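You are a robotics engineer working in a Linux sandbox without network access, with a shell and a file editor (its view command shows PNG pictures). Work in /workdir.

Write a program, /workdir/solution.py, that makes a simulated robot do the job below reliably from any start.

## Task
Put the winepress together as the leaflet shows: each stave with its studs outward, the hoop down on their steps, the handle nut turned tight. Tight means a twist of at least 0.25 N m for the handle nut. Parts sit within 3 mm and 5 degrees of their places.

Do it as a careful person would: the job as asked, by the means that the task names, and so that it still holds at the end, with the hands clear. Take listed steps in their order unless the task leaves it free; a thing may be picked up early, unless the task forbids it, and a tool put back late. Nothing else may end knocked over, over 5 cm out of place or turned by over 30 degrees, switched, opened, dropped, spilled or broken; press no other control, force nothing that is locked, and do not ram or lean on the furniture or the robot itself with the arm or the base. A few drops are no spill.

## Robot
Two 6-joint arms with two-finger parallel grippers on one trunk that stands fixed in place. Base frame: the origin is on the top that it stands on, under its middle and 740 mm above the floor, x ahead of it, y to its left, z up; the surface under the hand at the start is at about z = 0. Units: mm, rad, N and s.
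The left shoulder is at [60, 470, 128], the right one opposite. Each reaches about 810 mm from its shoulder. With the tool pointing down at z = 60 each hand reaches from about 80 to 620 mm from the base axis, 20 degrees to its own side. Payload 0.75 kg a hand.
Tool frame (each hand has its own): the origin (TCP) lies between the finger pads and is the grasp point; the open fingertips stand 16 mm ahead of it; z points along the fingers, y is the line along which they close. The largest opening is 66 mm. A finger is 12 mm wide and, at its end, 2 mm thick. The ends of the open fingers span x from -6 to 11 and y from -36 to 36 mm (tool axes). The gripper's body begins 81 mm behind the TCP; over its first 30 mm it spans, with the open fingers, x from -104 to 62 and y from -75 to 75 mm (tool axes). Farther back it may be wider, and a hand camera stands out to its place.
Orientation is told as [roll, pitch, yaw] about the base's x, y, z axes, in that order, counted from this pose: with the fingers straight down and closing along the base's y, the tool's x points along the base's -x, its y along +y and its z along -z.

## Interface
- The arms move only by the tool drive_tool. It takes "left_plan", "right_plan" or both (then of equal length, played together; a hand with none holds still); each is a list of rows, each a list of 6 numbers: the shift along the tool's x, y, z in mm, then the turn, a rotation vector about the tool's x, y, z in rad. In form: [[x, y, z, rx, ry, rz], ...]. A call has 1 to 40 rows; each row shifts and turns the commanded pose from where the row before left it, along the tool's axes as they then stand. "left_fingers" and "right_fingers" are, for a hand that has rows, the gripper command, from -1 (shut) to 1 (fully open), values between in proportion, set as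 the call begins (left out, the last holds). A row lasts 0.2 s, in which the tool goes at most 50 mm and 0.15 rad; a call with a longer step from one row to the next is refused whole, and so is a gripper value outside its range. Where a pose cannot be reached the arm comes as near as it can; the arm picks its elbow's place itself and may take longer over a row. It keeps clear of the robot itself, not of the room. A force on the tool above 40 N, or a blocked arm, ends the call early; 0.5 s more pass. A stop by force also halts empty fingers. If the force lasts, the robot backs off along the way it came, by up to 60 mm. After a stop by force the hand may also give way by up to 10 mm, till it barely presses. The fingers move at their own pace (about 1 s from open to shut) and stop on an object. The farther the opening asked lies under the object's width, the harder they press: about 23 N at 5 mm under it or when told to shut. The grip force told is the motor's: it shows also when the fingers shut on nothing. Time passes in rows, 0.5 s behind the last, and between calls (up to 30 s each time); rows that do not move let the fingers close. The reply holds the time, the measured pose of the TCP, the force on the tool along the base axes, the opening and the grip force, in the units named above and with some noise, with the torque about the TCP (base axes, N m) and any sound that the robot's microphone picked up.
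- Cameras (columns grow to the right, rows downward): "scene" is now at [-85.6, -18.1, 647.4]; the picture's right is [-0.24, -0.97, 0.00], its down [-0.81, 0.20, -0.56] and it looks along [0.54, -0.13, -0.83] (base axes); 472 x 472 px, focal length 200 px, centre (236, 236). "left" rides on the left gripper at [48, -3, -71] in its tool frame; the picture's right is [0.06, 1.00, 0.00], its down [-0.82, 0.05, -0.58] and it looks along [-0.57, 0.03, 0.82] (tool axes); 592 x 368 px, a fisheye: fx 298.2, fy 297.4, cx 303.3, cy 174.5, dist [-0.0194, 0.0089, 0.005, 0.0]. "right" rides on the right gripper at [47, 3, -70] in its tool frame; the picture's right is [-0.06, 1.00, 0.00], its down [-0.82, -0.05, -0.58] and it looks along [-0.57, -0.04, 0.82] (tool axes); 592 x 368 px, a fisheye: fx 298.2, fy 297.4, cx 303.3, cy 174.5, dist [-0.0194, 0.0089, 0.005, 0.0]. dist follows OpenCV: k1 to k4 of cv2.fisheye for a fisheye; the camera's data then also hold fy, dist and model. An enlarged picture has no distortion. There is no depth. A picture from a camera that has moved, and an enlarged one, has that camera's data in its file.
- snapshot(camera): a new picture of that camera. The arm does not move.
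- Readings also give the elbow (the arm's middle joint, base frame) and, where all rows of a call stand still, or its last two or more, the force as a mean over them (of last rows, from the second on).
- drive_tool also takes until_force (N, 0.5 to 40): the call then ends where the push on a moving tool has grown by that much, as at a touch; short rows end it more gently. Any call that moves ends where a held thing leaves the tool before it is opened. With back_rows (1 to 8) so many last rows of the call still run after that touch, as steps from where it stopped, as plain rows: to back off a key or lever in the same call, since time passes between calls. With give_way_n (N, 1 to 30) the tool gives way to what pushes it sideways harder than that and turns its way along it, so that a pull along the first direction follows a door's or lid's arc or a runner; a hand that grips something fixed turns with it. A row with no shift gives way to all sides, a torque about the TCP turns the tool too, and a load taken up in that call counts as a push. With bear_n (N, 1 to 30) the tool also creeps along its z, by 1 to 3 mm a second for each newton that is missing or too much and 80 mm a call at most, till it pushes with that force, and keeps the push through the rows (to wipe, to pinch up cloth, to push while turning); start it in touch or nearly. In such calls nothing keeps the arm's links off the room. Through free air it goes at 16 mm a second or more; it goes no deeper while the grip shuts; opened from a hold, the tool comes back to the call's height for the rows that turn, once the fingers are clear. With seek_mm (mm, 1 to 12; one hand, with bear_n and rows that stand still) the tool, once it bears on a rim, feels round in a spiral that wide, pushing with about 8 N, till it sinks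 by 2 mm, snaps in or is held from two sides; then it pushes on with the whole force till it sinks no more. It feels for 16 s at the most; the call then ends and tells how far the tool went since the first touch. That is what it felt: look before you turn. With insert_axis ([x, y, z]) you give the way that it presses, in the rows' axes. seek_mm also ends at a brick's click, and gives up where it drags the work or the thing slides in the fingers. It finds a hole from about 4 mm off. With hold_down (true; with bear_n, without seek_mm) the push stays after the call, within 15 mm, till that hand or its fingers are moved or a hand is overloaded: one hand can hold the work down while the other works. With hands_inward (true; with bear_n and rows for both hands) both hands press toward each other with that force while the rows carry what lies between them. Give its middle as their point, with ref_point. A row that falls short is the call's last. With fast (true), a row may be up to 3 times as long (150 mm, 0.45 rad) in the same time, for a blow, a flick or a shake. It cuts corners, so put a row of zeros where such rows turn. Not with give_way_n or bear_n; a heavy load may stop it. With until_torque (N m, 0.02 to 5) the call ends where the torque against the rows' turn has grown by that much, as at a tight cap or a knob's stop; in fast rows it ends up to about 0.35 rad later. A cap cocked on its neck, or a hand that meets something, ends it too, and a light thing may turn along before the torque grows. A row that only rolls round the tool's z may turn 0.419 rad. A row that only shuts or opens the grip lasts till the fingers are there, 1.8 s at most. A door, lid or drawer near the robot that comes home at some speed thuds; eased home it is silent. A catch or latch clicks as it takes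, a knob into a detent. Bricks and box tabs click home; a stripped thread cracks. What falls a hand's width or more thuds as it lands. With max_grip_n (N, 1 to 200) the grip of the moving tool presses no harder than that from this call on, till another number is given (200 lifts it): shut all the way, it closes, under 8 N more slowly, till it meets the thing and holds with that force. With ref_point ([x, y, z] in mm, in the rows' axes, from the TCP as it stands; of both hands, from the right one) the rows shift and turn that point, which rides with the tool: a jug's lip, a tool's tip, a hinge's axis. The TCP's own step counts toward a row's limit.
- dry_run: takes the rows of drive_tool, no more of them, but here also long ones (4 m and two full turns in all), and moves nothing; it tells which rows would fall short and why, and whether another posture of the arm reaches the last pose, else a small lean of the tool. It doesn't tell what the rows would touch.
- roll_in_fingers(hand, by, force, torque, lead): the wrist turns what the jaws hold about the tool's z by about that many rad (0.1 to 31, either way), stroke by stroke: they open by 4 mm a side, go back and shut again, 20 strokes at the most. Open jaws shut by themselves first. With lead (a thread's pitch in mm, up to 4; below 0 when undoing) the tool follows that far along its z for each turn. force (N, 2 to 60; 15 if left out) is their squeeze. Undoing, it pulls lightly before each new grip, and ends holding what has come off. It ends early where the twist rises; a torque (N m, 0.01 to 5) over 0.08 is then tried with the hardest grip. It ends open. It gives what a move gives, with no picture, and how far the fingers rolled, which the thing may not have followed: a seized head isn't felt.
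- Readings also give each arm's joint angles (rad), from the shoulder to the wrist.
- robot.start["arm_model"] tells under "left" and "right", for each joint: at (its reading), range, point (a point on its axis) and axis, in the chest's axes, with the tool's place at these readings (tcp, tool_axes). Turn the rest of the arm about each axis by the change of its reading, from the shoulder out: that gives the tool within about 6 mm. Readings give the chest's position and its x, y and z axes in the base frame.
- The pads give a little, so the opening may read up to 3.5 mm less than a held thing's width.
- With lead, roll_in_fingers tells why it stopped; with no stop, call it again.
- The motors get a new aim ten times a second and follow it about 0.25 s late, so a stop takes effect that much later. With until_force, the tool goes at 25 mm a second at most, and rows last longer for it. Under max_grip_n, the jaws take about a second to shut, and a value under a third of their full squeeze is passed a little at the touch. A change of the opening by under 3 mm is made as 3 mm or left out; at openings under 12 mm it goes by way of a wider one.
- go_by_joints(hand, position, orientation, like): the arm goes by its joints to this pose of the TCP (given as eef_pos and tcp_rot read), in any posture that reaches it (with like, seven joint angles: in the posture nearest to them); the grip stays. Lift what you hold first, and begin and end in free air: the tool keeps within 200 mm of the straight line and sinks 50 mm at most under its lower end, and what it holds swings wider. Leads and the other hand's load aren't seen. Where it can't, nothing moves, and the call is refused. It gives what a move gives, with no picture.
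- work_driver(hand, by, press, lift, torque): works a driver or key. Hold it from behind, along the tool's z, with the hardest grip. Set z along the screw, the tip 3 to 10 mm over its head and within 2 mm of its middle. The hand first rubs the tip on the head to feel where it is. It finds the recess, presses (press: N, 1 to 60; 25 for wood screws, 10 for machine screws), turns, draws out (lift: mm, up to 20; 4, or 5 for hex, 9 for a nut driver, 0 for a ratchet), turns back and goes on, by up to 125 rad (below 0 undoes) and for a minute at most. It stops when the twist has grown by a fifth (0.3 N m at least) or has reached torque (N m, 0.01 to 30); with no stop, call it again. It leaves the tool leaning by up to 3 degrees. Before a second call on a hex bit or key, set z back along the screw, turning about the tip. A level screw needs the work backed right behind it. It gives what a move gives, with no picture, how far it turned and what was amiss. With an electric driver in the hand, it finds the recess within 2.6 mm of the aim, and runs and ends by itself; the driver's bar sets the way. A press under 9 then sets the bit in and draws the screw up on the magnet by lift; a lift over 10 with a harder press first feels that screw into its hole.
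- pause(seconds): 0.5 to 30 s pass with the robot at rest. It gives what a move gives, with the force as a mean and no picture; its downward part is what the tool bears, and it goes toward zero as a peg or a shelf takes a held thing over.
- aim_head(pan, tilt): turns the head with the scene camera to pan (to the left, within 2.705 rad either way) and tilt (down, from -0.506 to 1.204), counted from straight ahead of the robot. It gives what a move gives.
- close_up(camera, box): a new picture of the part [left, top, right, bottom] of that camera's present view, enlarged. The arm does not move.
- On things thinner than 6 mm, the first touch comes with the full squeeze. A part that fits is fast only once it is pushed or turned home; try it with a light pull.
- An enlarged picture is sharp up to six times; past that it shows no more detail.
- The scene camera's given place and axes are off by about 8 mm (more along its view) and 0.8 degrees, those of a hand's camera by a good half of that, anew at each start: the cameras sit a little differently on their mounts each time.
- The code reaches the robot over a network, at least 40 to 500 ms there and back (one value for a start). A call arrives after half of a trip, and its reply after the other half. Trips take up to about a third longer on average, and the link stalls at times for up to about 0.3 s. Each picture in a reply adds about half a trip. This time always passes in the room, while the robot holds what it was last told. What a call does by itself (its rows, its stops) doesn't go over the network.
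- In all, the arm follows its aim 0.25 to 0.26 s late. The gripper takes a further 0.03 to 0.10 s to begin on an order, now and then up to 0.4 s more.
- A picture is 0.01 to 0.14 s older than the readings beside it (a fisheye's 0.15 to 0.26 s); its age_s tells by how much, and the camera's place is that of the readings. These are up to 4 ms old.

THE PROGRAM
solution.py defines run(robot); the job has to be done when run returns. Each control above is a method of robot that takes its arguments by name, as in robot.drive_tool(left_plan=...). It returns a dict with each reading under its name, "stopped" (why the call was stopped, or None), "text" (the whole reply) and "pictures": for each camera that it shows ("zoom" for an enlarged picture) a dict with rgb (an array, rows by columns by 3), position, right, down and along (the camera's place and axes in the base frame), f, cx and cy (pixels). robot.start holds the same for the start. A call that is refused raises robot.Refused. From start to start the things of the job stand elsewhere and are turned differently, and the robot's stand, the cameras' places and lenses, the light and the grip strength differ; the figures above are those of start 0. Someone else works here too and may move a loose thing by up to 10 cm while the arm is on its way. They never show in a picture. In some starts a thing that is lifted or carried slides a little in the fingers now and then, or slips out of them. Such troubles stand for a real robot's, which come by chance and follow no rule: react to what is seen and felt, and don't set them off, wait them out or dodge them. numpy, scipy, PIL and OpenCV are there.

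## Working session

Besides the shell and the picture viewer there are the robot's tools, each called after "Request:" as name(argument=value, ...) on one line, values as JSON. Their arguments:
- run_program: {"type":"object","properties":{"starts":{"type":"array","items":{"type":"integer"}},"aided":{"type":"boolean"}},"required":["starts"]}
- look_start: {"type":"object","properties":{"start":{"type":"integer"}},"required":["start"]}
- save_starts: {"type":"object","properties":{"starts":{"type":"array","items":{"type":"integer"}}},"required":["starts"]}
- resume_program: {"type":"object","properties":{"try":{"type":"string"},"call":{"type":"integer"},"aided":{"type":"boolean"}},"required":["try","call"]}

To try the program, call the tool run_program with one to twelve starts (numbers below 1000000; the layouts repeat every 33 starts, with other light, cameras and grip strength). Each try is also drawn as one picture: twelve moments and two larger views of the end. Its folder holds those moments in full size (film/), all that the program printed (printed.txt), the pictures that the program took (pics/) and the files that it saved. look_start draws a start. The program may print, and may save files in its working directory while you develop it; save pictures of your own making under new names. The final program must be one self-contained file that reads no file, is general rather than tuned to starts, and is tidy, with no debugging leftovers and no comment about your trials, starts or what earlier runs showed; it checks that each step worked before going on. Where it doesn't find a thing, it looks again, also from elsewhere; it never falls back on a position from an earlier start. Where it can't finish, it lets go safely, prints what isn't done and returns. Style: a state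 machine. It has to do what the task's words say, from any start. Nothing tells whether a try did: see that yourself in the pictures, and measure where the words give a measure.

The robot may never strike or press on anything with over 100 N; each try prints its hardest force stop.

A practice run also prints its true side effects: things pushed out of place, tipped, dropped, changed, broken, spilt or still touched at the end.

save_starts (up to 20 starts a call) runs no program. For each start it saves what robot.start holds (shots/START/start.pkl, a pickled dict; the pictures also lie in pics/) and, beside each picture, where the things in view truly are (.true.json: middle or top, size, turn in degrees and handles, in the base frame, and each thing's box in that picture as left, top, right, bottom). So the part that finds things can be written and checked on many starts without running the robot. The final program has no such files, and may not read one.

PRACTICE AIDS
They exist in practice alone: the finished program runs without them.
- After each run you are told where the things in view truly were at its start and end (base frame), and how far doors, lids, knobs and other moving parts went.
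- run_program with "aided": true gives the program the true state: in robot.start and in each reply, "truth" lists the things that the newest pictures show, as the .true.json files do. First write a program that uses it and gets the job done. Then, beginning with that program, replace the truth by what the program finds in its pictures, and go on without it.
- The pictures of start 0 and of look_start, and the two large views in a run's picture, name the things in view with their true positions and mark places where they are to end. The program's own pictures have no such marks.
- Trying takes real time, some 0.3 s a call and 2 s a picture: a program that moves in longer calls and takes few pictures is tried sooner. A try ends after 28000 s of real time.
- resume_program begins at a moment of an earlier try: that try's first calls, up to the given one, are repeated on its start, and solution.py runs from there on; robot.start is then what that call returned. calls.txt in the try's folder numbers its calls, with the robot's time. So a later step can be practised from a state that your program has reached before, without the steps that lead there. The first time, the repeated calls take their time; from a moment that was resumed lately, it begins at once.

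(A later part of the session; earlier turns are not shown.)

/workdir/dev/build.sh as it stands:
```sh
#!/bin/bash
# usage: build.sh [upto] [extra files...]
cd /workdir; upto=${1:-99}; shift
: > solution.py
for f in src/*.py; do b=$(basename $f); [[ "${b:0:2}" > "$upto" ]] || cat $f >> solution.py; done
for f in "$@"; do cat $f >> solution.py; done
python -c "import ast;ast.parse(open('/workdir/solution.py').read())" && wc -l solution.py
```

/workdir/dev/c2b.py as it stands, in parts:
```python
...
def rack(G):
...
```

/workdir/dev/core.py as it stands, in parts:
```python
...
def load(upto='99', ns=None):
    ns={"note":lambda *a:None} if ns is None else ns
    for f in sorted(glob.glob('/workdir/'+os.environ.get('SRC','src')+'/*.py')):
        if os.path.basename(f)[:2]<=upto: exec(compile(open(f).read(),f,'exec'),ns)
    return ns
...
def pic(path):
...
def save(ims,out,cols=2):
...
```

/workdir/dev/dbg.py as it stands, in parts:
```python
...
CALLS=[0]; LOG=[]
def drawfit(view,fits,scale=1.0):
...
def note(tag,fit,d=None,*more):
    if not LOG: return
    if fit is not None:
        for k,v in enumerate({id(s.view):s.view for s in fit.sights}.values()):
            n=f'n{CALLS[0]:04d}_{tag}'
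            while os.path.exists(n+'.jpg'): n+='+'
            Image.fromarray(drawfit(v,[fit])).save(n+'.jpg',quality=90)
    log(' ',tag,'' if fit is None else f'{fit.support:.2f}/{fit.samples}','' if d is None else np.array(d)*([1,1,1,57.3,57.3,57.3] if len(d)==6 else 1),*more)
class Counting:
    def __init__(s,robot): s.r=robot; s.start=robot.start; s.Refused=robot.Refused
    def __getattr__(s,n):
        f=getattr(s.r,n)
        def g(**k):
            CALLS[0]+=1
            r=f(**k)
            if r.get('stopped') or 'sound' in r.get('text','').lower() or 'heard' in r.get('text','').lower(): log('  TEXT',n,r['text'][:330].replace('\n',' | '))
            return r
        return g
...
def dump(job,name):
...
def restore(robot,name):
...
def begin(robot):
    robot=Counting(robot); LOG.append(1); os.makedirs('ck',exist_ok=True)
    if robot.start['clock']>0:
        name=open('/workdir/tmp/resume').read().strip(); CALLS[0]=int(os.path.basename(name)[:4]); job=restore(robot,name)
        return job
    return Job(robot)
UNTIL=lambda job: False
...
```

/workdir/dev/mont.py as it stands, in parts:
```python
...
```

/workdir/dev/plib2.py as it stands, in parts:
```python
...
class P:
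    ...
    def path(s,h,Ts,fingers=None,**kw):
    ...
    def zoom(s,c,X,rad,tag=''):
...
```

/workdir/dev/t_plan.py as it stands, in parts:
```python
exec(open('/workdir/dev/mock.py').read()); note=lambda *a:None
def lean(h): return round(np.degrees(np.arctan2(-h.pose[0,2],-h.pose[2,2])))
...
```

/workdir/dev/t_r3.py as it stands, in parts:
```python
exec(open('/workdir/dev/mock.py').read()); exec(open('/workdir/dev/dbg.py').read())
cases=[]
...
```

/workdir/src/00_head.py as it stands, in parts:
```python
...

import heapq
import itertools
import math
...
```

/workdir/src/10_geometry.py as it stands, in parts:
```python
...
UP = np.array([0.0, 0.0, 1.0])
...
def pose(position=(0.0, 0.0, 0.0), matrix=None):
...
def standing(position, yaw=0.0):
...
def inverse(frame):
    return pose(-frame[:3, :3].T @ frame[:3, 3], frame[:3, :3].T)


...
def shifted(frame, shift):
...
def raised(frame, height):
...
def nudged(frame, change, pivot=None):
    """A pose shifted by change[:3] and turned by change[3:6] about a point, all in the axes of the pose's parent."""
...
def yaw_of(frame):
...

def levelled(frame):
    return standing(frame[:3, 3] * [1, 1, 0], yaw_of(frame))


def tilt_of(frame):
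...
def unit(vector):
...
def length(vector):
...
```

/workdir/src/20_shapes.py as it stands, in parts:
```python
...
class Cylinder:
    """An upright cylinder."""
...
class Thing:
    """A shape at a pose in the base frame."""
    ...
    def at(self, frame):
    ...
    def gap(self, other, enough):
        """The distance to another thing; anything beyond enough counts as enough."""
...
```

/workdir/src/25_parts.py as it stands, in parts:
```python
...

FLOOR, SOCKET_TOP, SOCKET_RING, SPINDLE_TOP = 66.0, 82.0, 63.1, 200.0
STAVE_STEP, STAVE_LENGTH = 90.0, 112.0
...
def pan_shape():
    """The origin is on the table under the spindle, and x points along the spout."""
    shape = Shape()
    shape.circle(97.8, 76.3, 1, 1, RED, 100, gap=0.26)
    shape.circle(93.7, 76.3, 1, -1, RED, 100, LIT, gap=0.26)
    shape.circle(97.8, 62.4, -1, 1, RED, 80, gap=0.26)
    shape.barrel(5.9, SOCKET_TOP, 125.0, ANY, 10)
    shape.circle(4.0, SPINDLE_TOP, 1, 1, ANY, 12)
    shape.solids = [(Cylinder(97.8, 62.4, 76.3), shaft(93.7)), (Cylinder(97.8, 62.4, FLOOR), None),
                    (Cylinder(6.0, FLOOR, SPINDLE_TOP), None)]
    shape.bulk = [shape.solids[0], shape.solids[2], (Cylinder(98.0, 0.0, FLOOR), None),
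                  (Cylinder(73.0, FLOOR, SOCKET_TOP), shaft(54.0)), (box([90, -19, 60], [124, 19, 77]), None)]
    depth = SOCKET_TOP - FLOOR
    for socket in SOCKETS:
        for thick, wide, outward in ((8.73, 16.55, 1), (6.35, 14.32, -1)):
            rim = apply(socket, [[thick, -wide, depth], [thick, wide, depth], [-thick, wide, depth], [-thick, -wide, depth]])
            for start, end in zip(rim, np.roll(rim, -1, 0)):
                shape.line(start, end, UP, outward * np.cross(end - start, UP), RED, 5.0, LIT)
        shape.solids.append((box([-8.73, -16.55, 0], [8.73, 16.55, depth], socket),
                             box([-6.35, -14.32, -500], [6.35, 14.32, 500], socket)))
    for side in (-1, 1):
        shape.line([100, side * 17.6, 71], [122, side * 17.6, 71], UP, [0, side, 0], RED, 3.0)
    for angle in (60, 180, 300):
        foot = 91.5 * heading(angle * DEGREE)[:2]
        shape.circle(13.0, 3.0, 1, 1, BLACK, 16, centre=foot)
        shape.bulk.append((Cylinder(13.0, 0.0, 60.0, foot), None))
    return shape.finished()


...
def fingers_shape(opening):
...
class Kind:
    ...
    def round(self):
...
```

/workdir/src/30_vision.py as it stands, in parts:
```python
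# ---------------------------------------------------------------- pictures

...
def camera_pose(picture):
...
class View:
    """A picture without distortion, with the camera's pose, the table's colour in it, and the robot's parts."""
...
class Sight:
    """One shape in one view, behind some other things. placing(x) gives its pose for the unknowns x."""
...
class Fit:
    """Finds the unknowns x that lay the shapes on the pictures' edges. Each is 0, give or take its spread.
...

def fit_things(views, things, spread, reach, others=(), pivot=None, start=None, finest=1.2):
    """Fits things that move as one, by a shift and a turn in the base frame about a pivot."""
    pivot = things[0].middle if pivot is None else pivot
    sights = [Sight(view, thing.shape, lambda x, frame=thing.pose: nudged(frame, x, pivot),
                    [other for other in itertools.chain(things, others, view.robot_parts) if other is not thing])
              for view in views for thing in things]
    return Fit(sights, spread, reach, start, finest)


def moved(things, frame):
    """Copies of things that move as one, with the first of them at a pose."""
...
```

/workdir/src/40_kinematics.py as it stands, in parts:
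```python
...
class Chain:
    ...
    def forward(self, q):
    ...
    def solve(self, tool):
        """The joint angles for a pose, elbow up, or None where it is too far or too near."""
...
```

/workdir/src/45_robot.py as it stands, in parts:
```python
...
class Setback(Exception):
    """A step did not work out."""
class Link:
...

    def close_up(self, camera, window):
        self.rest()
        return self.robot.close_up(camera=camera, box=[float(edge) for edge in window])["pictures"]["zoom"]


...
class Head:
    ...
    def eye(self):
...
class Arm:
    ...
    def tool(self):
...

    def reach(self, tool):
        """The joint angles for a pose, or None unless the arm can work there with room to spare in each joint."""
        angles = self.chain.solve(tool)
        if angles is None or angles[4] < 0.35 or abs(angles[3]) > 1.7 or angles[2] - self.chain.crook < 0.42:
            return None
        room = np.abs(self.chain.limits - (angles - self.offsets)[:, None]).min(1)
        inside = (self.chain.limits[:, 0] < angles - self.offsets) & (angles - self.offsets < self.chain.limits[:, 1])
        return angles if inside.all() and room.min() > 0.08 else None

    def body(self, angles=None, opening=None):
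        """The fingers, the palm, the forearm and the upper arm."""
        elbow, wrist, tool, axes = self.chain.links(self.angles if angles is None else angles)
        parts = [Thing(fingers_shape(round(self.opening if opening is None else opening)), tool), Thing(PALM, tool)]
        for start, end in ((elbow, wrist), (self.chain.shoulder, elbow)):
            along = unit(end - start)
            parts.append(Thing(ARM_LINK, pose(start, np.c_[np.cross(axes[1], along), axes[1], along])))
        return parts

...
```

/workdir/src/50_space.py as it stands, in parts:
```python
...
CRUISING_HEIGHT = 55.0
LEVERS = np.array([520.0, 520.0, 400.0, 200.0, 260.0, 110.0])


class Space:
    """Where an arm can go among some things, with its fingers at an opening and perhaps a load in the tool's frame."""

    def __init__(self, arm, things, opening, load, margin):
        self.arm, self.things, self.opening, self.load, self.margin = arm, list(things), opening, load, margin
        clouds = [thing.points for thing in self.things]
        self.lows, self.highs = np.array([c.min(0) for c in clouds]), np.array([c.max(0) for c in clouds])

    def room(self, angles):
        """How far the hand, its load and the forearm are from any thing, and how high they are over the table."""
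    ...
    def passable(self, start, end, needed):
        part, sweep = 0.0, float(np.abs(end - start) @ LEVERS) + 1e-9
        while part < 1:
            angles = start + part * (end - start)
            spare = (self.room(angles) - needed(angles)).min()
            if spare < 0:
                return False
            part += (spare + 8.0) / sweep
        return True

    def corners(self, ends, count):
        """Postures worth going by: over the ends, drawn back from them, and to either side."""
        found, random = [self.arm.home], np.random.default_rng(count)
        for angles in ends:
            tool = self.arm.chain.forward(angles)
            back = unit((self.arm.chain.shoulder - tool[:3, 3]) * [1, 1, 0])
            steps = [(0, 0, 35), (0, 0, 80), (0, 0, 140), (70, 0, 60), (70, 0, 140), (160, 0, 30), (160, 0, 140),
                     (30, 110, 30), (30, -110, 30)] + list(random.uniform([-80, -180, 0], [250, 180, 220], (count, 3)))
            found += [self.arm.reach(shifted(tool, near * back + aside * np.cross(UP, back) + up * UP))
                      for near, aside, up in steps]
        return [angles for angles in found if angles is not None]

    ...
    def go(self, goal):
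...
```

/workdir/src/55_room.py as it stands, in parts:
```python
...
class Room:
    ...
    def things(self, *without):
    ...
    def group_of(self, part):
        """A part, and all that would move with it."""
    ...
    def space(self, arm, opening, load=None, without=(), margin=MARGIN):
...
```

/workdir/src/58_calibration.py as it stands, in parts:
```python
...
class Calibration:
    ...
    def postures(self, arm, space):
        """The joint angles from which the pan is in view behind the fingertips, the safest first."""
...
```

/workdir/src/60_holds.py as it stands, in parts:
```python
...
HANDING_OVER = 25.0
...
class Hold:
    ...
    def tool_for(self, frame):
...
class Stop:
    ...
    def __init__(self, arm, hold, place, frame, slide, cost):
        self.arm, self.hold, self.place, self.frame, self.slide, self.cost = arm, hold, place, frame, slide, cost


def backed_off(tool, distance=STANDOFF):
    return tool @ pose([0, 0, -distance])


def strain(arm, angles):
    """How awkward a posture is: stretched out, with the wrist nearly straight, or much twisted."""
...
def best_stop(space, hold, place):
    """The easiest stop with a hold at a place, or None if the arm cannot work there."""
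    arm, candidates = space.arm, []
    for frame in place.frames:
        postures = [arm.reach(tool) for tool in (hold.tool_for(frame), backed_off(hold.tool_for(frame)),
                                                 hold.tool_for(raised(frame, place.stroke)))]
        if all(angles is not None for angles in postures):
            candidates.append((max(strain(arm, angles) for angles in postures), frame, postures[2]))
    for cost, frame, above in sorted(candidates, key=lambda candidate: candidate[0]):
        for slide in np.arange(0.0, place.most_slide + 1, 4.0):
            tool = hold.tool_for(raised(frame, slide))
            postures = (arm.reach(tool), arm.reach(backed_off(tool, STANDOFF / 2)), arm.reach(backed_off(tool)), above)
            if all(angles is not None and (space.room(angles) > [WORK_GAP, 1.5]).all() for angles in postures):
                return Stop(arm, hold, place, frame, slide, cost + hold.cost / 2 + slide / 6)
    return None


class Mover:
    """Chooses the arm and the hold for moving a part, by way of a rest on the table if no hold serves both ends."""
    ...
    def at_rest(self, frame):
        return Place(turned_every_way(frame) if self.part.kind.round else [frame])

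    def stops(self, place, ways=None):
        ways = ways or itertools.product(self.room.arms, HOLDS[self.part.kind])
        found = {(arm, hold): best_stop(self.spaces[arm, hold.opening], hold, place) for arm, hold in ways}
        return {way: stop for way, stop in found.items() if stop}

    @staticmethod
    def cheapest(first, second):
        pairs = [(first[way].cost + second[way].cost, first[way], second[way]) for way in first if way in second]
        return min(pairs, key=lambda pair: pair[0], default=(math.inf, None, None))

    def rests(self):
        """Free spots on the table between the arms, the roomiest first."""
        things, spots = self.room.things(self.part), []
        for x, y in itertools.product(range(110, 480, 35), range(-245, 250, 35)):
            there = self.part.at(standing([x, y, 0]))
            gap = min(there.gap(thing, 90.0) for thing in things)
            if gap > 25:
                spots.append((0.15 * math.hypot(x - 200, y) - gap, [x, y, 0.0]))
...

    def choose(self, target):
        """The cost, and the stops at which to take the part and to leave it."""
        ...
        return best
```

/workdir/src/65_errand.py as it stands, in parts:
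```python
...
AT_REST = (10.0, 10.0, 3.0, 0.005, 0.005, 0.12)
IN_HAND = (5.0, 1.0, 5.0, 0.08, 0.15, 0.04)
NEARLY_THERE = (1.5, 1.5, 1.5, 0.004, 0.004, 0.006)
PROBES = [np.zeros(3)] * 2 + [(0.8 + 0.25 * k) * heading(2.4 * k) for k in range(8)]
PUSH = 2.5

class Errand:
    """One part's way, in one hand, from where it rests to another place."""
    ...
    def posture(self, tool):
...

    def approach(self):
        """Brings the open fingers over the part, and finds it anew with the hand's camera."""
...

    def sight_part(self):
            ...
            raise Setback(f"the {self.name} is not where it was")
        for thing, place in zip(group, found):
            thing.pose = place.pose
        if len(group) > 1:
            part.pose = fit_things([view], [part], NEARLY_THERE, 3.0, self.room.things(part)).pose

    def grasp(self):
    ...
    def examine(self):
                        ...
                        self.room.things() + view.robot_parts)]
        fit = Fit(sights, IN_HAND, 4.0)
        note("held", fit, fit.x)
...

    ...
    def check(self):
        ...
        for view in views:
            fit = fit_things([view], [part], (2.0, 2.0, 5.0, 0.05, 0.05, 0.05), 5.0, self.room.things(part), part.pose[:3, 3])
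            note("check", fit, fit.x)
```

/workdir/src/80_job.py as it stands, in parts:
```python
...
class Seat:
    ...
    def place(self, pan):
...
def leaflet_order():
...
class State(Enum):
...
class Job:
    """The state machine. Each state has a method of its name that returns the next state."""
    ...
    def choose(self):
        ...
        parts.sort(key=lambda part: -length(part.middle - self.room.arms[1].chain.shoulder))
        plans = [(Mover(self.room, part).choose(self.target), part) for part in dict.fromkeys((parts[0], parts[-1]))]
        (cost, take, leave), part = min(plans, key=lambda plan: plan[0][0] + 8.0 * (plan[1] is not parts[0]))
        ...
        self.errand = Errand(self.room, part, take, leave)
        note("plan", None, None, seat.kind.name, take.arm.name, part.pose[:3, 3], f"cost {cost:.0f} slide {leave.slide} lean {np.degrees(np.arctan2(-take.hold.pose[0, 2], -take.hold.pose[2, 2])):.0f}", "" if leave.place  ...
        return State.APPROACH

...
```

```bash
cd /workdir; tail -32 runs/019_start0/log.txt | cut -c1-150; echo; tail -22 runs/019_start12/log.txt | cut -c1-150
```

```text
420 CARRY 746s cpu 0.3 
422   held 0.90/124 [-0.2 -0.   0.3  0.4 -0.  -0.1]
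425   push  [ 1.6 -0.6  1.1 -0.1 -0.2 -0.1] -2.5 [ 2.1 -7.2 11.9]
425 LOWER 753s cpu 0.1 
427 RELEASE 756s cpu 0.0 
430   check 0.92/158 [ 1.7  0.1  1.8 -0.3 -0.1  0. ]
430   check 0.91/45 [ 1.2  0.5  3.2 -0.1  0.1  0.2]
430 CHECK 757s cpu 0.1 
430   plan   stave right [180.  35.   0.] cost 3 slide 0.0 lean 15 
430 CHOOSE 757s cpu 0.1 
435   facing  [89.1 37.4]
435   seen 0.89/165 [ 0.2 -0.7  0.5  0.2  0.   0.5]
436 APPROACH 773s cpu 0.3 
441   grasp  [ 0.   1.6  3.1  0.6 -0.   0.1] 6.0
442 GRASP 782s cpu 0.0 
444   held 0.81/86 [-0.5 -0.   0.5 -0.4 -0.2 -0.1]
445 CARRY 789s cpu 0.3 
447   held 0.85/81 [ 0.3  0.  -0.5 -0.4  0.6  0.2]
448   goal 0.91/85 [-0.   0.1  0.3 -0.  -0.   0.2]
451   push  [ 0.7 -0.8 10.3 -0.  -0.3  0.2] 8.0 [14.3  8.9  2.6]
452   push  [-0.  -0.2 -2.5 -0.2  0.2  0.2] -2.5 [2.2 0.1 5.2]
452 LOWER 798s cpu 0.1 
454 RELEASE 802s cpu 0.0 
457   check 0.85/99 [-0.2 -0.1 -2.8  0.1  0.1  0.2]
457   check 0.91/107 [-0.2  0.1 -2.4 -0.3 -0.8  0. ]
457 CHECK 803s cpu 0.1 
457   plan   stave left [379.5 166.1   4.4] cost 26 slide 0.0 lean -0 [180.   0.   0.]
457 CHOOSE 803s cpu 2.4 
462   facing  [26.8 12.5]
462   seen 0.27/97 [  1.4  -4.7 -20.3   0.3  -0.5  -0.6]
462 APPROACH 816s cpu 0.7 SETBACK
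462 RECOVER 816s cpu 0.0 

22 WAKE 8s cpu 9.8 
28   mount 0.96/147 [-6.7  0.9  3.9 -0.2  0.1 -0.1]
31   pan 0.92/570 [-13.8  13.8  -2.2   2.2   0.1   0.2]
34   pan 0.79/632 [-3.1  0.1 -3.2 -0.   0.6 -0.5]
37   pan 0.80/624 [-0.2  0.2  0.5 -0.1  0.2  0. ]
40   pan 0.89/591 [ 0.1 -0.8  0.6 -0.   0.   0. ]
44   pan 0.92/574 [-0.4  0.3  0.1  0.1  0.3 -0. ]
51   mount 0.97/147 [ 3.3  0.1 -5.5 -0.4  0.1  0.1]
54   pan 0.92/557 [-13.7   9.1   3.4   1.1  -0.7   2.1]
57   pan 0.83/653 [ 1.3 -3.  -1.1 -0.2 -0.8 -0.5]
60   pan 0.83/619 [-0.4  0.1  0.4 -0.1 -0.1  0.1]
63   pan 0.88/645 [ 0.1 -0.3 -0.  -0.   0.   0. ]
66   pan 0.89/621 [ 0.4  0.1  0.5 -0.1  0.   0. ]
69 CALIBRATE 126s cpu 6.7 
73   facing  [71.8 55.5]
73   rack 0.72/1726 [374.7 319.9   1.8]
80 SURVEY 126s cpu 6.8 
80   plan   drain disc right [ 212.2 -166.7   -0. ] cost 12 slide 32.0 lean 25 
80 CHOOSE 126s cpu 0.5 
84   seen 0.11/168 [-4.7 -1.1 -1.1  0.   0.1  0. ]
84 APPROACH 145s cpu 0.2 SETBACK
84 RECOVER 145s cpu 0.0 
```

```bash
cd /workdir/runs/019_start0; python ../../dev/mont.py ../../tmp/m.png 3 0.66 n0462_seen.jpg n0457_check.jpg n0457_check+.jpg n0141_held.jpg n0092_held.jpg n0050_mount.jpg; sed -n 110,400p log.txt | grep -E "seen|push|TEXT|grasp" | cut -c1-110
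```

```text
220   push  [ 0.5 -1.4  1.6 -0.3  0.2  0.1] -2.5 [ 0.7 -5.4  9.4]
230   seen 0.89/165 [ 0.  -1.9  0.9  0.2 -0.1  0.6]
235   grasp  [ 0.  -0.4  0.1  0.1 -0.2  0.4] 6.0
245   push  [-3.8  2.1 15.7  0.9  0.8  0. ] 8.0 [ 6.6  3.4 17.6]
252   push  [ 0.3 -0.4  7.8  0.  -0.1  0.1] 8.0 [0.7 0.7 4.5]
253   push  [ 0.1 -0.2 -3.   0.1 -0.1 -0.4] -2.5 [2.  0.5 5. ]
263   seen 0.83/361 [ 0.7  0.6  2.  -0.1 -0.5 -0.1]
267   grasp  [-0.4  0.2 -0.5  0.2  0.  -0.1] 6.0
276   push  [-0.4 -0.3  1.8 -0.1  0.1  0.1] -2.5 [ 0.2 -3.1 14.3]
286   seen 0.77/165 [-0.2  1.   1.1  0.2 -0.   0.5]
290   grasp  [-0.1 -0.2 -0.3 -0.1  0.1 -0.2] 6.0
300   push  [-0.1 -0.1  8.1 -0.2 -0.  -0.2] 8.0 [1.7 1.9 5.8]
301   push  [ 0.1  0.1 -1.9  0.1 -0.1  0. ] -2.5 [0.7 1.1 5.1]
311   seen 0.83/458 [ 0.4 -0.1 -2.4  0.5 -0.5  0.1]
315   grasp  [ 0.4  0.7 -1.3  0.  -0.2  0.1] 6.0
324   push  [ 2.7 -0.3  1.5  0.2 -0.5 -0.1] -2.5 [ 2.3 -7.8 10.1]
334   seen 0.73/109 [-0.4 -2.   0.2 -0.  -0.2  0.5]
340   grasp  [-0.5  0.6  2.5  0.1 -0.4 -0.2] 6.0
350   push  [-0.6 -0.1 10.4 -0.2 -0.2  0.3] 8.0 [15.3 11.4  4.3]
351   push  [-0.5 -0.3  0.3 -0.2 -0.2  0.4] -2.5 [15.  10.4  5. ]
361   seen 0.81/300 [-0.2  0.   2.8 -0.4  0.4 -0.1]
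365   grasp  [-0.3  0.2 -1.5 -0.   0.2 -0.2] 6.0
374   push  [ 0.   2.7  1.7  0.4 -0.3  0.1] -2.5 [ 2.1 -8.3 12.6]
384   seen 0.78/165 [-1.  -1.9  1.1  0.2 -0.   0.6]
388   grasp  [-0.4  0.5 -0.6 -0.   0.1 -0.1] 6.0
398   push  [ 0.   0.4  7.8 -0.   0.3  0.1] 8.0 [1.9 2.1 5.6]
399   push  [ 0.2  0.3 -2.6 -0.1  0.2  0. ] -2.5 [-1.2 -0.1  6.8]
409   seen 0.82/342 [-1.1 -0.6 -3.6 -0.3  0.4 -0.1]
415   grasp  [ 0.8 -0.8  1.9 -0.4 -0.4 -0.1] 6.0
425   push  [ 1.6 -0.6  1.1 -0.1 -0.2 -0.1] -2.5 [ 2.1 -7.2 11.9]
435   seen 0.89/165 [ 0.2 -0.7  0.5  0.2  0.   0.5]
441   grasp  [ 0.   1.6  3.1  0.6 -0.   0.1] 6.0
451   push  [ 0.7 -0.8 10.3 -0.  -0.3  0.2] 8.0 [14.3  8.9  2.6]
452   push  [-0.  -0.2 -2.5 -0.2  0.2  0.2] -2.5 [2.2 0.1 5.2]
462   seen 0.27/97 [  1.4  -4.7 -20.3   0.3  -0.5  -0.6]
```

View /workdir/tmp/m.png

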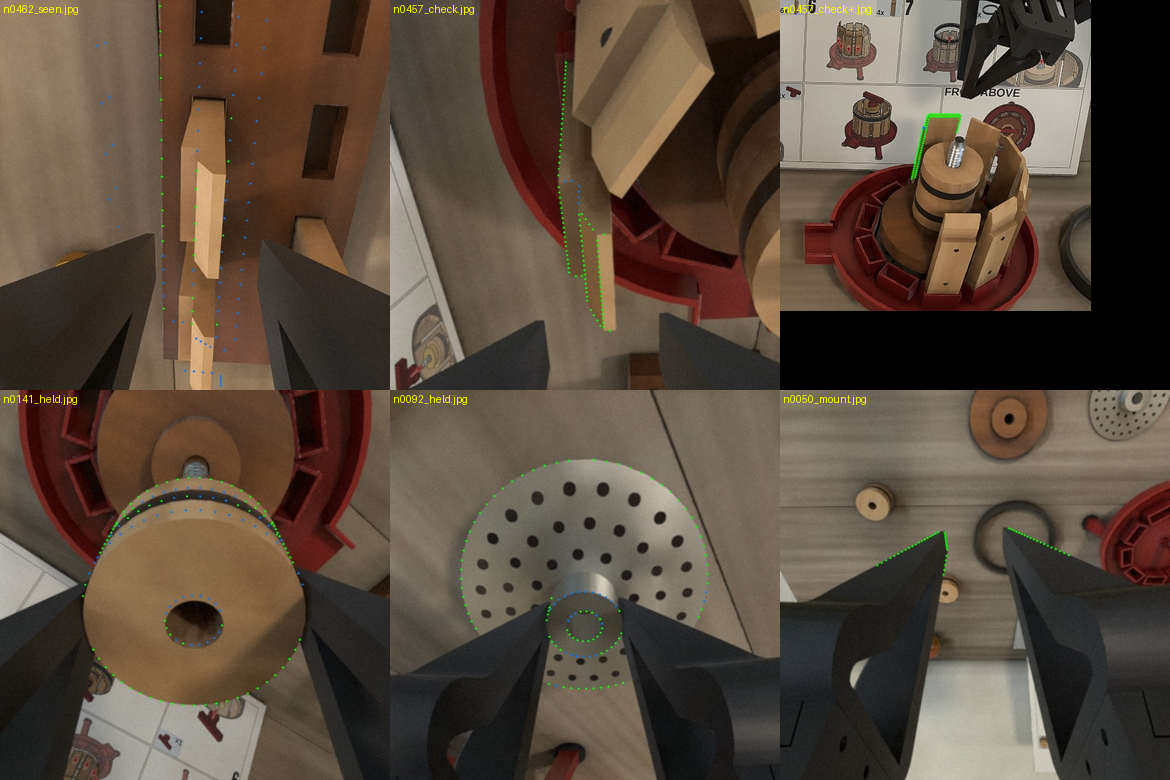

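```bash
cd /workdir; python - <<'EOF'
def sub(path,old,new):
    s=open(path).read(); assert s.count(old)==1,(path,old,s.count(old)); open(path,'w').write(s.replace(old,new))
sub('dev/dbg.py',"""            r=f(**k)
""","""            r=f(**k)
            with open('replies.pkl','ab') as o: pickle.dump((CALLS[0],n,k,{**r,'pictures':{c:{a:b for a,b in p.items() if a!='rgb'} for c,p in r.get('pictures',{}).items() if c=='zoom'}}),o)
""")
EOF
cat > dev/off.py <<'EOF'
import sys,time; sys.path.insert(0,'/workdir/dev')
from core import pic,save,plot
import glob,os
for _f in sorted(glob.glob('/workdir/src/*.py'))+['/workdir/dev/dbg.py']: exec(compile(open(_f).read(),_f,'exec'))
FITS=[]
def note(tag,fit,d=None,*more):
    if fit is not None: FITS.append(fit)
    print(CALLS[0],tag,'' if fit is None else f'{fit.support:.2f}/{fit.samples}','' if d is None else np.array(d)*([1,1,1,57.3,57.3,57.3] if len(d)==6 else 1),*more)
def replies(run):
    R={}
    if os.path.exists(f'{run}/replies.pkl'):
        with open(f'{run}/replies.pkl','rb') as f:
            while True:
                try: c,n,k,r=pickle.load(f); R[c]=(n,k,r)
                except EOFError: break
    return R
class Replay:
    class Refused(Exception): pass
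    def __init__(s,run): s.run=run; s.R=replies(run)
    def __getattr__(s,n):
        def g(**k):
            CALLS[0]+=1; m,_,r=s.R[CALLS[0]]; assert m==n,(CALLS[0],m,n)
            if n=='close_up': r['pictures']['zoom']['rgb']=pic(f'{s.run}/pics/{CALLS[0]:03d}_zoom.png')['rgb']
            return r
        return g
def ck(run,call,state='*'):
    run=glob.glob(f'/workdir/runs/{run}*')[0]; CALLS[0]=call
    return restore(Replay(run),sorted(glob.glob(f'{run}/ck/{call:04d}_{state}.pkl'),key=os.path.getmtime)[-1])
def hand_view(run,call,arm,opening):
    p=pic(glob.glob(f'/workdir/runs/{run}*/pics/{call:03d}_zoom.png')[0]); tool=arm.chain.forward(arm.chain.solve(camera_pose(p)@inverse(arm.read_mount))+arm.offsets)
    return View(p,tool@arm.mount,arm.camera.table,[Thing(fingers_shape(opening),tool)]),tool
def show(fits,cols=3,scale=.66): save([drawfit(f.sights[0].view,[f],scale) for f in fits],'/workdir/tmp/m.png',cols)
EOF
cat > tmp/a.py <<'EOF'
exec(open('/workdir/dev/off.py').read())
job=ck('019_start0',457,'APPROACH'); e=job.errand; room=job.room; v,tool=hand_view('019_start0',462,e.arm,21)
part=e.part; group=room.group_of(part); others=room.things(*group)
for g in group: print(g.kind.name,g.pose[:3,3],np.degrees(tilt_of(g.pose)),np.linalg.det(g.pose[:3,:3]),np.abs(g.pose[:3,:3]@g.pose[:3,:3].T-np.eye(3)).max())
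for x in (-9,0,9):
  f=fit_things([v],moved(group,shifted(part.pose,[x,0,0])),AT_REST,10.,others,finest=3.); print(f.support,f.samples,f.x)
EOF
python tmp/a.py
```

```text
Traceback (most recent call last):
  File "/workdir/tmp/a.py", line 2, in <module>
    job=ck('019_start0',457,'APPROACH'); e=job.errand; room=job.room; v,tool=hand_view('019_start0',462,e.arm,21)
                                                                             ~~~~~~~~~^^^^^^^^^^^^^^^^^^^^^^^^^^^
  File "<string>", line 30, in hand_view
IndexError: list index out of range
```

```bash
cd /workdir; ls runs/019_start0/pics | tail -6; tail -4 runs/019_start0/calls.txt; ls runs/019_start0/pics | wc -l;  ls runs/019_start0/pics | head -8
```

```text
506_zoom.json
506_zoom.png
507_zoom.json
507_zoom.png
512_zoom.json
512_zoom.png
459 811.1 s drive_tool
460 815.4 s drive_tool
461 816.5 s pause
462 816.7 s close_up
260
000_left.json
000_left.png
000_right.json
000_right.png
000_scene.json
000_scene.png
009_zoom.json
009_zoom.png
```

```bash
cd /workdir; python - <<'EOF'
s=open('dev/off.py').read()
s=s.replace("pic(f'{s.run}/pics/{CALLS[0]:03d}_zoom.png')","pic(picname(s.run,CALLS[0]))").replace("pic(glob.glob(f'/workdir/runs/{run}*/pics/{call:03d}_zoom.png')[0])","pic(picname(glob.glob(f'/workdir/runs/{run}*')[0],call))")
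s=s.replace("class Replay:","""def picname(run,call):
    C=[int(l.split()[0]) for l in open(run+'/calls.txt') if 'close_up' in l]; F=sorted(glob.glob(run+'/pics/*zoom.png'),key=lambda f:int(os.path.basename(f).split('_')[0]))
    return F[C.index(call)-len(C)]
class Replay:""")
open('dev/off.py','w').write(s)
EOF
python tmp/a.py
```

```text
stave [379.5 166.1   4.4] 4.336351201130567 1.021506070699854 0.030327118171560752
rack [404.6 164.9  -1.7] 4.336351201130567 1.021506070699854 0.030327118171560752
stave [377.4 117.4   4.9] 4.336351201130567 1.021506070699854 0.030327118171560752
stave [427.8 115.2   4.6] 4.336351201130567 1.021506070699854 0.030327118171560752
stave [425.7  66.5   5.1] 4.336351201130567 1.021506070699854 0.030327118171560752
0.2720633071242737 244 [6.3 6.6 1.7 0.  0.  0. ]
0.7753857456659898 347 [ 1.6 -1.2 -0.6  0.  -0.   0. ]
0.7345446464115459 358 [-7.4 -1.3 -0.5  0.  -0.   0. ]
```

```bash
cd /workdir; cat > dev/ed.py <<'EOF'
def sub(path,old,new):
    import glob
    path=path if '/' in path else glob.glob(f'/workdir/src/{path}*')[0]
    s=open(path).read(); assert s.count(old)==1,(path,old,s.count(old)); open(path,'w').write(s.replace(old,new))
def between(path,start,end,new):
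    import glob
    path=path if '/' in path else glob.glob(f'/workdir/src/{path}*')[0]
    s=open(path).read(); i=s.index(start); j=s.index(end,i+1) if end else len(s); open(path,'w').write(s[:i]+new+s[j:])
EOF
python - <<'EOF'
exec(open('/workdir/dev/ed.py').read())
sub('10','    return pose(-frame[:3, :3].T @ frame[:3, 3], frame[:3, :3].T)','    return np.linalg.inv(frame)')
sub('10','''def levelled(frame):
    return standing(frame[:3, 3] * [1, 1, 0], yaw_of(frame))''','''def levelled(frame, height=0.0):
    return standing([frame[0, 3], frame[1, 3], height], yaw_of(frame))''')
sub('25','FLOOR, SOCKET_TOP, SOCKET_RING, SPINDLE_TOP = 66.0,','FLOOR, SOCKET_TOP, SOCKET_RING, SPINDLE_TOP = 62.0,')
sub('25','(Cylinder(97.8, 62.4, FLOOR), None),','(Cylinder(97.8, FLOOR - 1, FLOOR), None),')
sub('65','''        for thing, place in zip(group, found):
            thing.pose = place.pose
        if len(group) > 1:
            part.pose = fit_things([view], [part], NEARLY_THERE, 3.0, self.room.things(part)).pose
''','''        for thing, place in zip(group[1:], found[1:]):
            thing.pose = levelled(place.pose, thing.pose[2, 3])
        part.pose = fit_things([view], found[:1], NEARLY_THERE, 3.0, self.room.things(part)).pose
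''')
EOF
cd runs/019_start0;  python ../../dev/mont.py ../../tmp/m.png 2 1.0 n0138_held.jpg n0164_held.jpg
```

```text
(no output)
```

View /workdir/tmp/m.png

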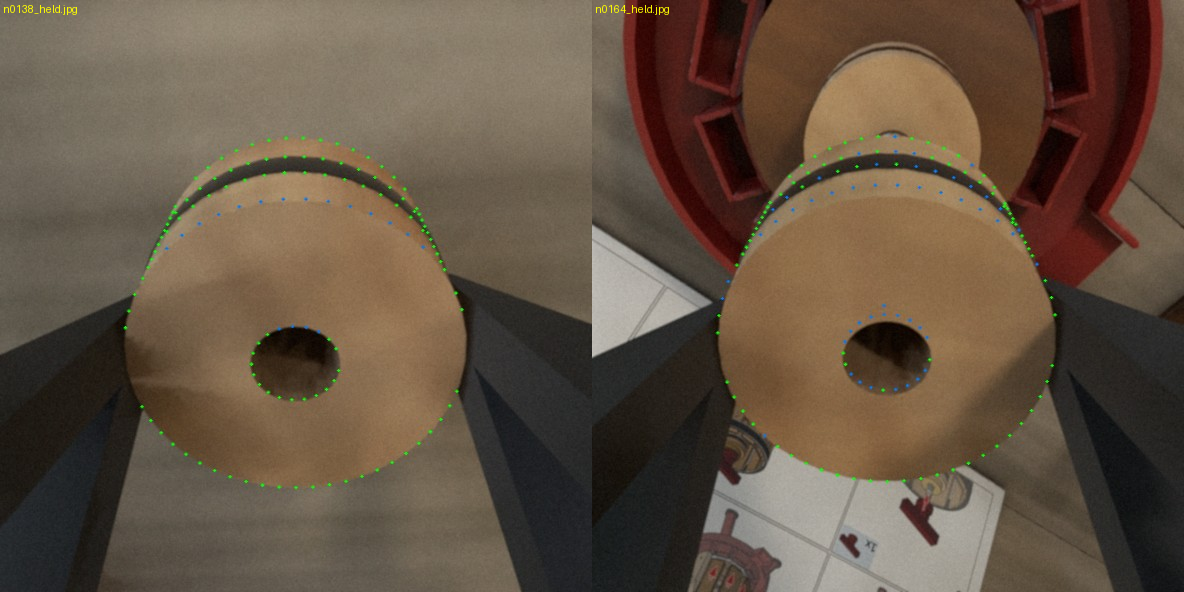

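```bash
cd /workdir; python - <<'EOF'
exec(open('/workdir/dev/ed.py').read())
sub('30','''def fit_things(views, things, spread, reach, others=(), pivot=None, start=None, finest=1.2):
    """Fits things that move as one, by a shift and a turn in the base frame about a pivot."""
    pivot = things[0].middle if pivot is None else pivot
    sights = [Sight(view, thing.shape, lambda x, frame=thing.pose: nudged(frame, x, pivot),
                    [other for other in itertools.chain(things, others, view.robot_parts) if other is not thing])
              for view in views for thing in things]
    return Fit(sights, spread, reach, start, finest)
''','''def surest_fit(sights, spread, starts, reach=3.0):
    """The best of the fits from some starts. The fit that stays where it is expected wins where they are even."""
    staying = Fit(sights, spread, 1.2)
    roaming = max((Fit(sights, spread, reach, start) for start in [None, *starts]), key=lambda fit: fit.support)
    return Fit(sights, spread, 1.2, (roaming if roaming.support > staying.support + 0.03 else staying).x)


def sights_of(views, things, others=(), pivot=None):
    """Things that move as one, by a shift and a turn in the base frame about a pivot."""
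    pivot = things[0].middle if pivot is None else pivot
    return [Sight(view, thing.shape, lambda x, frame=thing.pose: nudged(frame, x, pivot),
                  [other for other in itertools.chain(things, others, view.robot_parts) if other is not thing])
            for view in views for thing in things]


def fit_things(views, things, spread, reach, others=(), pivot=None, start=None, finest=1.2):
    return Fit(sights_of(views, things, others, pivot), spread, reach, start, finest)
''')
sub('65','fit = Fit(sights, IN_HAND, 4.0)','fit = surest_fit(sights, IN_HAND, SLIDES)')
sub('65','NEARLY_THERE = ','''SLIDES = [(x, 0, z, 0, turn, 0) for x, z in ((0, 0), (0, 5), (0, 10), (5, 0), (-5, 0)) for turn in (0, -0.1, 0.1)]
NEARLY_THERE = ''')
sub('65','''            fit = fit_things([view], [part], (2.0, 2.0, 5.0, 0.05, 0.05, 0.05), 5.0, self.room.things(part), part.pose[:3, 3])
''','''            fit = surest_fit(sights_of([view], [part], self.room.things(part), part.pose[:3, 3]), (2.0, 2.0, 5.0, 0.05, 0.05, 0.05), [(0, 0, z, 0, 0, 0) for z in (5, 10, 15)])
''')
sub('dev/dbg.py','''        return job
    return Job(robot)''','''        PATCH(job); return job
    return Job(robot)
PATCH=lambda job: None''')
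EOF
cat > dev/res.sh <<'EOF'
#!/bin/bash
# usage: res.sh run call state [extra files]  -> builds a dev program that resumes at that checkpoint
cd /workdir; f=$(ls runs/$1*/ck/$(printf %04d $2)_$3.pkl) || exit 1; echo /workdir/$f > tmp/resume; shift 3; dev/build.sh 99 dev/dbg.py "$@"
EOF
chmod +x dev/res.sh; cat > tmp/x.py <<'EOF'
def PATCH(job):
    job.seats=leaflet_order()[-len(job.seats):]
    for t in job.room.fitted: t.pose=raised(t.pose,-4)
    job.room.rack.pose=levelled(job.room.rack.pose)
    for t in job.room.racked: t.pose=levelled(t.pose,6)
EOF
dev/res.sh 019_start0 457 CHOOSE tmp/x.py
```

```text
1922 solution.py
```

Request:
resume_program(try="019_start0", call=457)

```text
start 0: the program ran to its end; ended at 957 s after 83 calls; force stops 0; side effects: fp stave4 is still touched; picture: runs/020_start0/film.png
truly, at the start (base frame, mm): press pan middle [393.0, -157.0, 100.0], turned 179.0 degrees; stave middle [435.0, 259.0, 62.0], turned -92.0 degrees; stave middle [433.0, 211.0, 62.0], turned -92.0 degrees; stave middle [431.0, 163.0, 62.0], turned -92.0 degrees; stave middle [429.0, 115.0, 62.0], turned -92.0 degrees; stave middle [427.0, 67.0, 62.0], turned -92.0 degrees; stave middle [385.0, 261.0, 62.0], turned -92.0 degrees; stave middle [383.0, 213.0, 62.0], turned -92.0 degrees; stave middle [381.0, 165.0, 62.0], turned -92.0 degrees; stave middle [379.0, 117.0, 62.0], turned -92.0 degrees; stave middle [377.0, 69.0, 62.0], turned -92.0 degrees; hoop middle [422.0, -386.0, 9.0], turned -94.0 degrees; drain disc middle [211.0, -250.0, 11.0], turned 93.0 degrees; pressing plate middle [230.0, -410.0, 15.0], turned 86.0 degrees; spacer block middle [529.0, -515.0, 15.0], turned -152.0 degrees; spacer block middle [347.0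, -616.0, 15.0], turned -24.0 degrees
truly, at the end (base frame, mm): press pan middle [393.0, -157.0, 100.0], turned 179.0 degrees; stave middle [412.0, -224.0, 118.0], turned 17.0 degrees; stave middle [444.0, -202.0, 118.0], turned 53.0 degrees; stave middle [456.0, -165.0, 118.0], turned 89.0 degrees; stave middle [181.0, -72.0, 92.0], turned -90.0 degrees; stave middle [427.0, 67.0, 62.0], turned -92.0 degrees; stave middle [342.0, -200.0, 118.0], turned -55.0 degrees; stave middle [330.0, -164.0, 118.0], turned -91.0 degrees; stave middle [343.0, -127.0, 118.0], turned -127.0 degrees; stave middle [379.0, 117.0, 62.0], turned -92.0 degrees; stave middle [373.0, -224.0, 118.0], turned -19.0 degrees; hoop middle [422.0, -386.0, 9.0], turned -94.0 degrees; drain disc middle [394.0, -164.0, 73.0], turned 75.0 degrees; pressing plate middle [392.0, -164.0, 99.0], turned 103.0 degrees; spacer block middle [393.0, -164.0, 129.0], turned -110.0 degrees; spacer block middle [393.0, -164.0, 159.0], turned 41.0 degrees
carry: the right arm has no clear way
seats left 6 calls 540
```

```bash
cd /workdir; tail -22 runs/020_start0/log.txt | cut -c1-140; cat > tmp/a.py <<'EOF'
exec(open('/workdir/dev/off.py').read())
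job=ck('020_start0',540,'RECOVER'); e=job.errand; room=job.room; arm=e.arm
sp=room.space(arm,e.hold.width,e.load); goal=e.posture(e.tool_for(raised(e.leave.frame,e.leave.place.stroke)))
print(arm.angles,goal,sp.room(arm.angles),sp.room(goal))
for t in room.things():
    g=[p.gap(t,40) for p in arm.body(goal,7)[:2]+[e.load.at(arm.chain.forward(goal)@e.load.pose)]]
    if min(g)<20: print(t.kind and t.kind.name,t.pose[:3,3],np.array(g))
for h in (0,20,35,60,80,120,140): q=arm.reach(raised(arm.chain.forward(goal),h)); print(h,q,q is not None and sp.room(q))
EOF
python tmp/a.py
```

```text
511 APPROACH 906s cpu 1.0 
514   grasp  [-1.  -0.3 -1.1 -0.   0.1  0.2] 6.0
515 GRASP 913s cpu 0.0 
517   held 0.84/137 [ 0.1  0.1 -0.5 -0.8 -0.5 -0.6]
518 CARRY 921s cpu 0.6 
520   held 0.87/137 [-0.2  0.   0.3  0.   0.1  0. ]
523   push  [ 0.   1.6  1.9  0.4 -0.3 -0.1] -2.5 [  2.7 -10.9   9.9]
523 LOWER 928s cpu 0.3 
525 RELEASE 932s cpu 0.0 
528   check 0.84/165 [ 0.2 -0.5  1.9 -0.6 -0.  -0. ]
528   check 0.80/126 [ 0.5  0.   2.  -0.   0.4 -0. ]
528 CHECK 933s cpu 0.2 
528   plan   stave right [180. -70.   0.] cost 10 slide 0.0 lean -15 
528 CHOOSE 933s cpu 0.1 
533   facing  [66. 43.]
533   seen 0.66/71 [-0.3 -1.   0.6  0.  -0.   0.3]
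534 APPROACH 949s cpu 0.3 
537   grasp  [-0.  -0.3 -0.8  0.   0.1  0.3] 6.0
538 GRASP 956s cpu 0.0 
540   held 0.72/56 [-0.2 -0.1  0.5  0.1 -0.1 -0.2]
540 CARRY 957s cpu 4.5 SETBACK
540 RECOVER 957s cpu 0.0 
[ 1.3  0.4  1.3 -0.1  1.7 -0.3] [0.6 0.6 0.8 0.3 1.8 1.6] [45.  36.3] [  6.1 100. ]
pan [ 393.1 -162.2    0. ] [40. 40. 18.]
pressing plate [ 393.1 -162.2   84. ] [40.  40.   6.1]
stave [ 456.2 -162.8   62. ] [20.4 40.   8.2]
0 [0.6 0.6 0.8 0.3 1.8 1.6] [  6.1 100. ]
20 [0.6 0.6 0.7 0.3 1.8 1.6] [  8.2 120. ]
35 None False
60 None False
80 None False
120 None False
140 None False
```

```bash
cd /workdir; python - <<'EOF'
exec(open('/workdir/dev/ed.py').read())
sub('00','import heapq\n','')
between('50','    def corners(','    def go(','''    def corners(self, start, goal):
        """Postures worth going by, the nearest first: over the ends, drawn back from them, and to either side."""
        found = [self.arm.home]
        for angles in (start, goal):
            tool = self.arm.chain.forward(angles)
            back = unit((self.arm.chain.shoulder - tool[:3, 3]) * [1, 1, 0])
            found += [self.arm.reach(shifted(tool, near * back + aside * np.cross(UP, back) + up * UP))
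                      for near, aside, up in DETOURS]
        return sorted((angles for angles in found if angles is not None),
                      key=lambda angles: sweep(start, angles) + sweep(angles, goal))

    def strays(self, ways):
        """Postures at random near the ends of the ways found so far."""
        random = np.random.default_rng(0)
        for count in range(MOST_STRAYS):
            tips = ways[count % 2]
            step = random.normal(size=6) * [1.0, 1.0, 1.0, 0.2, 0.7, 0.2] - [0.0, 0.5, 0.0, 0.0, 0.0, 0.0]
            angles = tips[random.integers(len(tips))][-1] + step * random.choice([15.0, 35.0, 70.0]) / LEVERS
            if self.arm.can_hold(angles):
                yield angles

    def route(self, start, goal):
        """The corners of a clear way to some joint angles, or None. The margins shrink to what its ends allow."""
        wanted = np.array([self.margin, CRUISING_HEIGHT])
        ends = [(self.arm.chain.forward(angles), self.room(angles)) for angles in (start, goal)]

        def needed(angles):
            tool = self.arm.chain.forward(angles)
            return np.min([wanted] + [room - 1.5 + np.array([0.08, 0.3]) * length(tool[:3, 3] - end[:3, 3])
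                                      for end, room in ends], axis=0)

        def extended(tips, angles):
            nearest = sorted(tips, key=lambda way: sweep(way[-1], angles))[:3]
            return next((way + [angles] for way in nearest if self.passable(way[-1], angles, needed)), None)

        if self.passable(start, goal, needed):
            return [goal]
        ways = ([[start]], [[goal]])
        for angles in itertools.chain(self.corners(start, goal), self.strays(ways)):
            if (self.room(angles) > needed(angles)).all():
                there, back = (extended(tips, angles) for tips in ways)
                if there and back:
                    return self.shortened(there + back[-2::-1], needed)
                for tips, way in zip(ways, (there, back)):
                    tips += [way] if way else []
        return None

    def shortened(self, way, needed):
        corners, here = [], 0
        while here < len(way) - 1:
            here = next((index for index in range(len(way) - 1, here + 1, -1)
                         if self.passable(way[here], way[index], needed)), here + 1)
            corners.append(way[here])
        return corners

''')
sub('50','''        part, sweep = 0.0, float(np.abs(end - start) @ LEVERS) + 1e-9
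''','''        part, whole = 0.0, sweep(start, end) + 1e-9
''')
sub('50','(spare + 8.0) / sweep','(spare + 8.0) / whole')
sub('50','''260.0, 110.0])
''','''260.0, 110.0])
DETOURS = ((0, 0, 35), (0, 0, 80), (0, 0, 140), (70, 0, 60), (70, 0, 140), (160, 0, 30), (160, 0, 140),
           (30, 110, 30), (30, -110, 30))
MOST_STRAYS = 400


def sweep(start, end):
    """The farthest that any part of the arm may go between two postures."""
    return float(np.abs(end - start) @ LEVERS)
''')
between('45','    def reach(','    def body(','''    def can_hold(self, angles):
        """Whether the arm can work in a posture with room to spare in each joint."""
        low, high = self.chain.limits.T
        spare = np.minimum(angles - self.offsets - low, high - angles + self.offsets).min()
        return spare > 0.08 and angles[4] > 0.35 and abs(angles[3]) < 1.7 and angles[2] - self.chain.crook > 0.42

    def reach(self, tool):
        angles = self.chain.solve(tool)
        return angles if angles is not None and self.can_hold(angles) else None

''')
sub('60','''            candidates.append((max(strain(arm, angles) for angles in postures), frame, postures[2]))''','''            cramped = arm.reach(hold.tool_for(raised(frame, place.stroke + 40))) is None
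            candidates.append((max(strain(arm, angles) for angles in postures) + 6 * cramped, frame, postures[2]))''')
sub('60','''        self.arm, self.hold, self.place, self.frame, self.slide, self.cost = arm, hold, place, frame, slide, cost
''','''        self.arm, self.hold, self.place, self.frame, self.slide, self.cost = arm, hold, place, frame, slide, cost

    @property
    def above(self):
        return self.arm.chain.solve(self.hold.tool_for(raised(self.frame, self.place.stroke)))
''')
between('60','    @staticmethod\n    def cheapest','    def rests(','''    @staticmethod
    def pairs(first, second, extra=0.0):
        return [(first[way].cost + second[way].cost + extra, first[way], second[way]) for way in first if way in second]

''')
between('60','    def choose(',None,'''    def choices(self, target):
        """The costs, and the stops at which to take the part and to leave it."""
        taking, leaving = self.stops(self.at_rest(self.part.pose)), self.stops(target)
        found = self.pairs(taking, leaving)
        if taking and leaving and all(cost > HANDING_OVER for cost, _, _ in found):
            for spot in self.rests()[:6]:
                for yaw in (0.0,) if self.part.kind.round else np.arange(0, 2 * math.pi, math.pi / 4):
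                    resting = self.stops(self.at_rest(standing(spot, yaw)), taking.keys() | leaving.keys())
                    onward = [cost for cost, _, _ in self.pairs(resting, leaving)]
                    found += self.pairs(taking, resting, min(onward) + HANDING_OVER) if onward else []
        return found


''')
sub('65','''    def approach(self):''','''    def feasible(self):
        space = self.room.space(self.arm, self.hold.width, self.part.at(self.hold.pose), [self.part])
        return space.route(self.take.above, self.leave.above) is not None

    def approach(self):''')
sub('65','PUSH = 2.5','PUSH = 1.5')
between('80','        plans = [','        note("plan"','''        plans = [(cost + 8.0 * rank, Errand(self.room, part, take, leave))
                 for rank, part in enumerate(dict.fromkeys((parts[0], parts[-1])))
                 for cost, take, leave in Mover(self.room, part).choices(self.target)]
        plans.sort(key=lambda plan: plan[0])
        self.errand = next((errand for _, errand in plans[:8] if errand.feasible()), None)
        if self.errand is None:
            raise Setback(f"no arm can take the {seat.kind.name} to its place")
''')
between('80','        note("plan"','        return State.APPROACH','''        note("plan", None, None, describe(self))
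''')
sub('dev/dbg.py','class Counting:','''def describe(job):
    e=job.errand; h=e.hold.pose
    return f"{e.name} {e.arm.name} {e.part.pose[:3,3].round()} cost {e.take.cost:.0f}/{e.leave.cost:.0f} slide {e.leave.slide:.0f} lean {np.degrees(np.arctan2(-h[0,2],-h[2,2])):.0f} "+("" if e.leave.place is job.target else f"-> {e.leave.frame[:3,3]}")
class Counting:''')
sub('dev/core.py','{"note":lambda *a:None}','{"note":lambda *a:None,"describe":lambda j:0}')
EOF
cat > tmp/a.py <<'EOF'
exec(open('/workdir/dev/off.py').read())
job=ck('020_start0',540,'RECOVER'); e=job.errand; room=job.room; arm=e.arm
sp=room.space(arm,e.hold.width,e.load); goal=e.posture(e.tool_for(raised(e.leave.frame,e.leave.place.stroke)))
t=time.time(); r=sp.route(arm.angles,goal); print(time.time()-t,r and [(arm.chain.forward(q)@e.load.pose)[:3,3] for q in r])
EOF
python tmp/a.py; python dev/t_plan.py 12 25 & python dev/t_plan.py 0 29; wait
```

```text
0.45561742782592773 [array([445.3, -90.6, 177.2]), array([ 444.5, -125.6,  100. ])]
12 R25:5/9s36 R25:5/4s4 R25:4/3 R25:5/3 L0:1/0 L0:1/0 L0:1/0 L15:2/1 L0:1/1 L15:2/6 L0:2/0 L-15:1/3 L0:2/0 L0:2/1 FAIL:hoop 17
25 L15:1/8s40 r0:0/0>L0:1/1s8 r0:0/0>L0:0/0 r0:0/0>L0:0/0 L0:1/1 L0:1/0 L0:1/2 L0:1/0 L0:1/1 L0:2/0 L0:0/0 L0:0/1 L0:0/0 L0:0/0 L0:15/3s16 16
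0 R0:0/8s44 R0:0/3s8 R0:0/1 R0:0/1 R-35:8/6 l0:2/0>R0:0/0 l0:0/0>R0:0/1 l0:0/1>R0:1/1 l0:0/0>R0:0/0 l0:2/0>R15:1/1 l0:0/0>R0:0/0 l15:1/1>R-25:4/8 l0:0/0>R15:1/1 R35:19/6 R0:0/3s16 65
29 L25:3/11s36 R25:5/6s4 R25:3/4 R25:5/4 l0:1/0>R25:3/5 L-25:3/9 l0:1/0>R15:1/4 L25:5/2 l0:2/0>R15:1/3 L-15:1/4 L35:7/5 L0:0/16 L25:3/2 L15:1/3 R0:0/14s16 32
```

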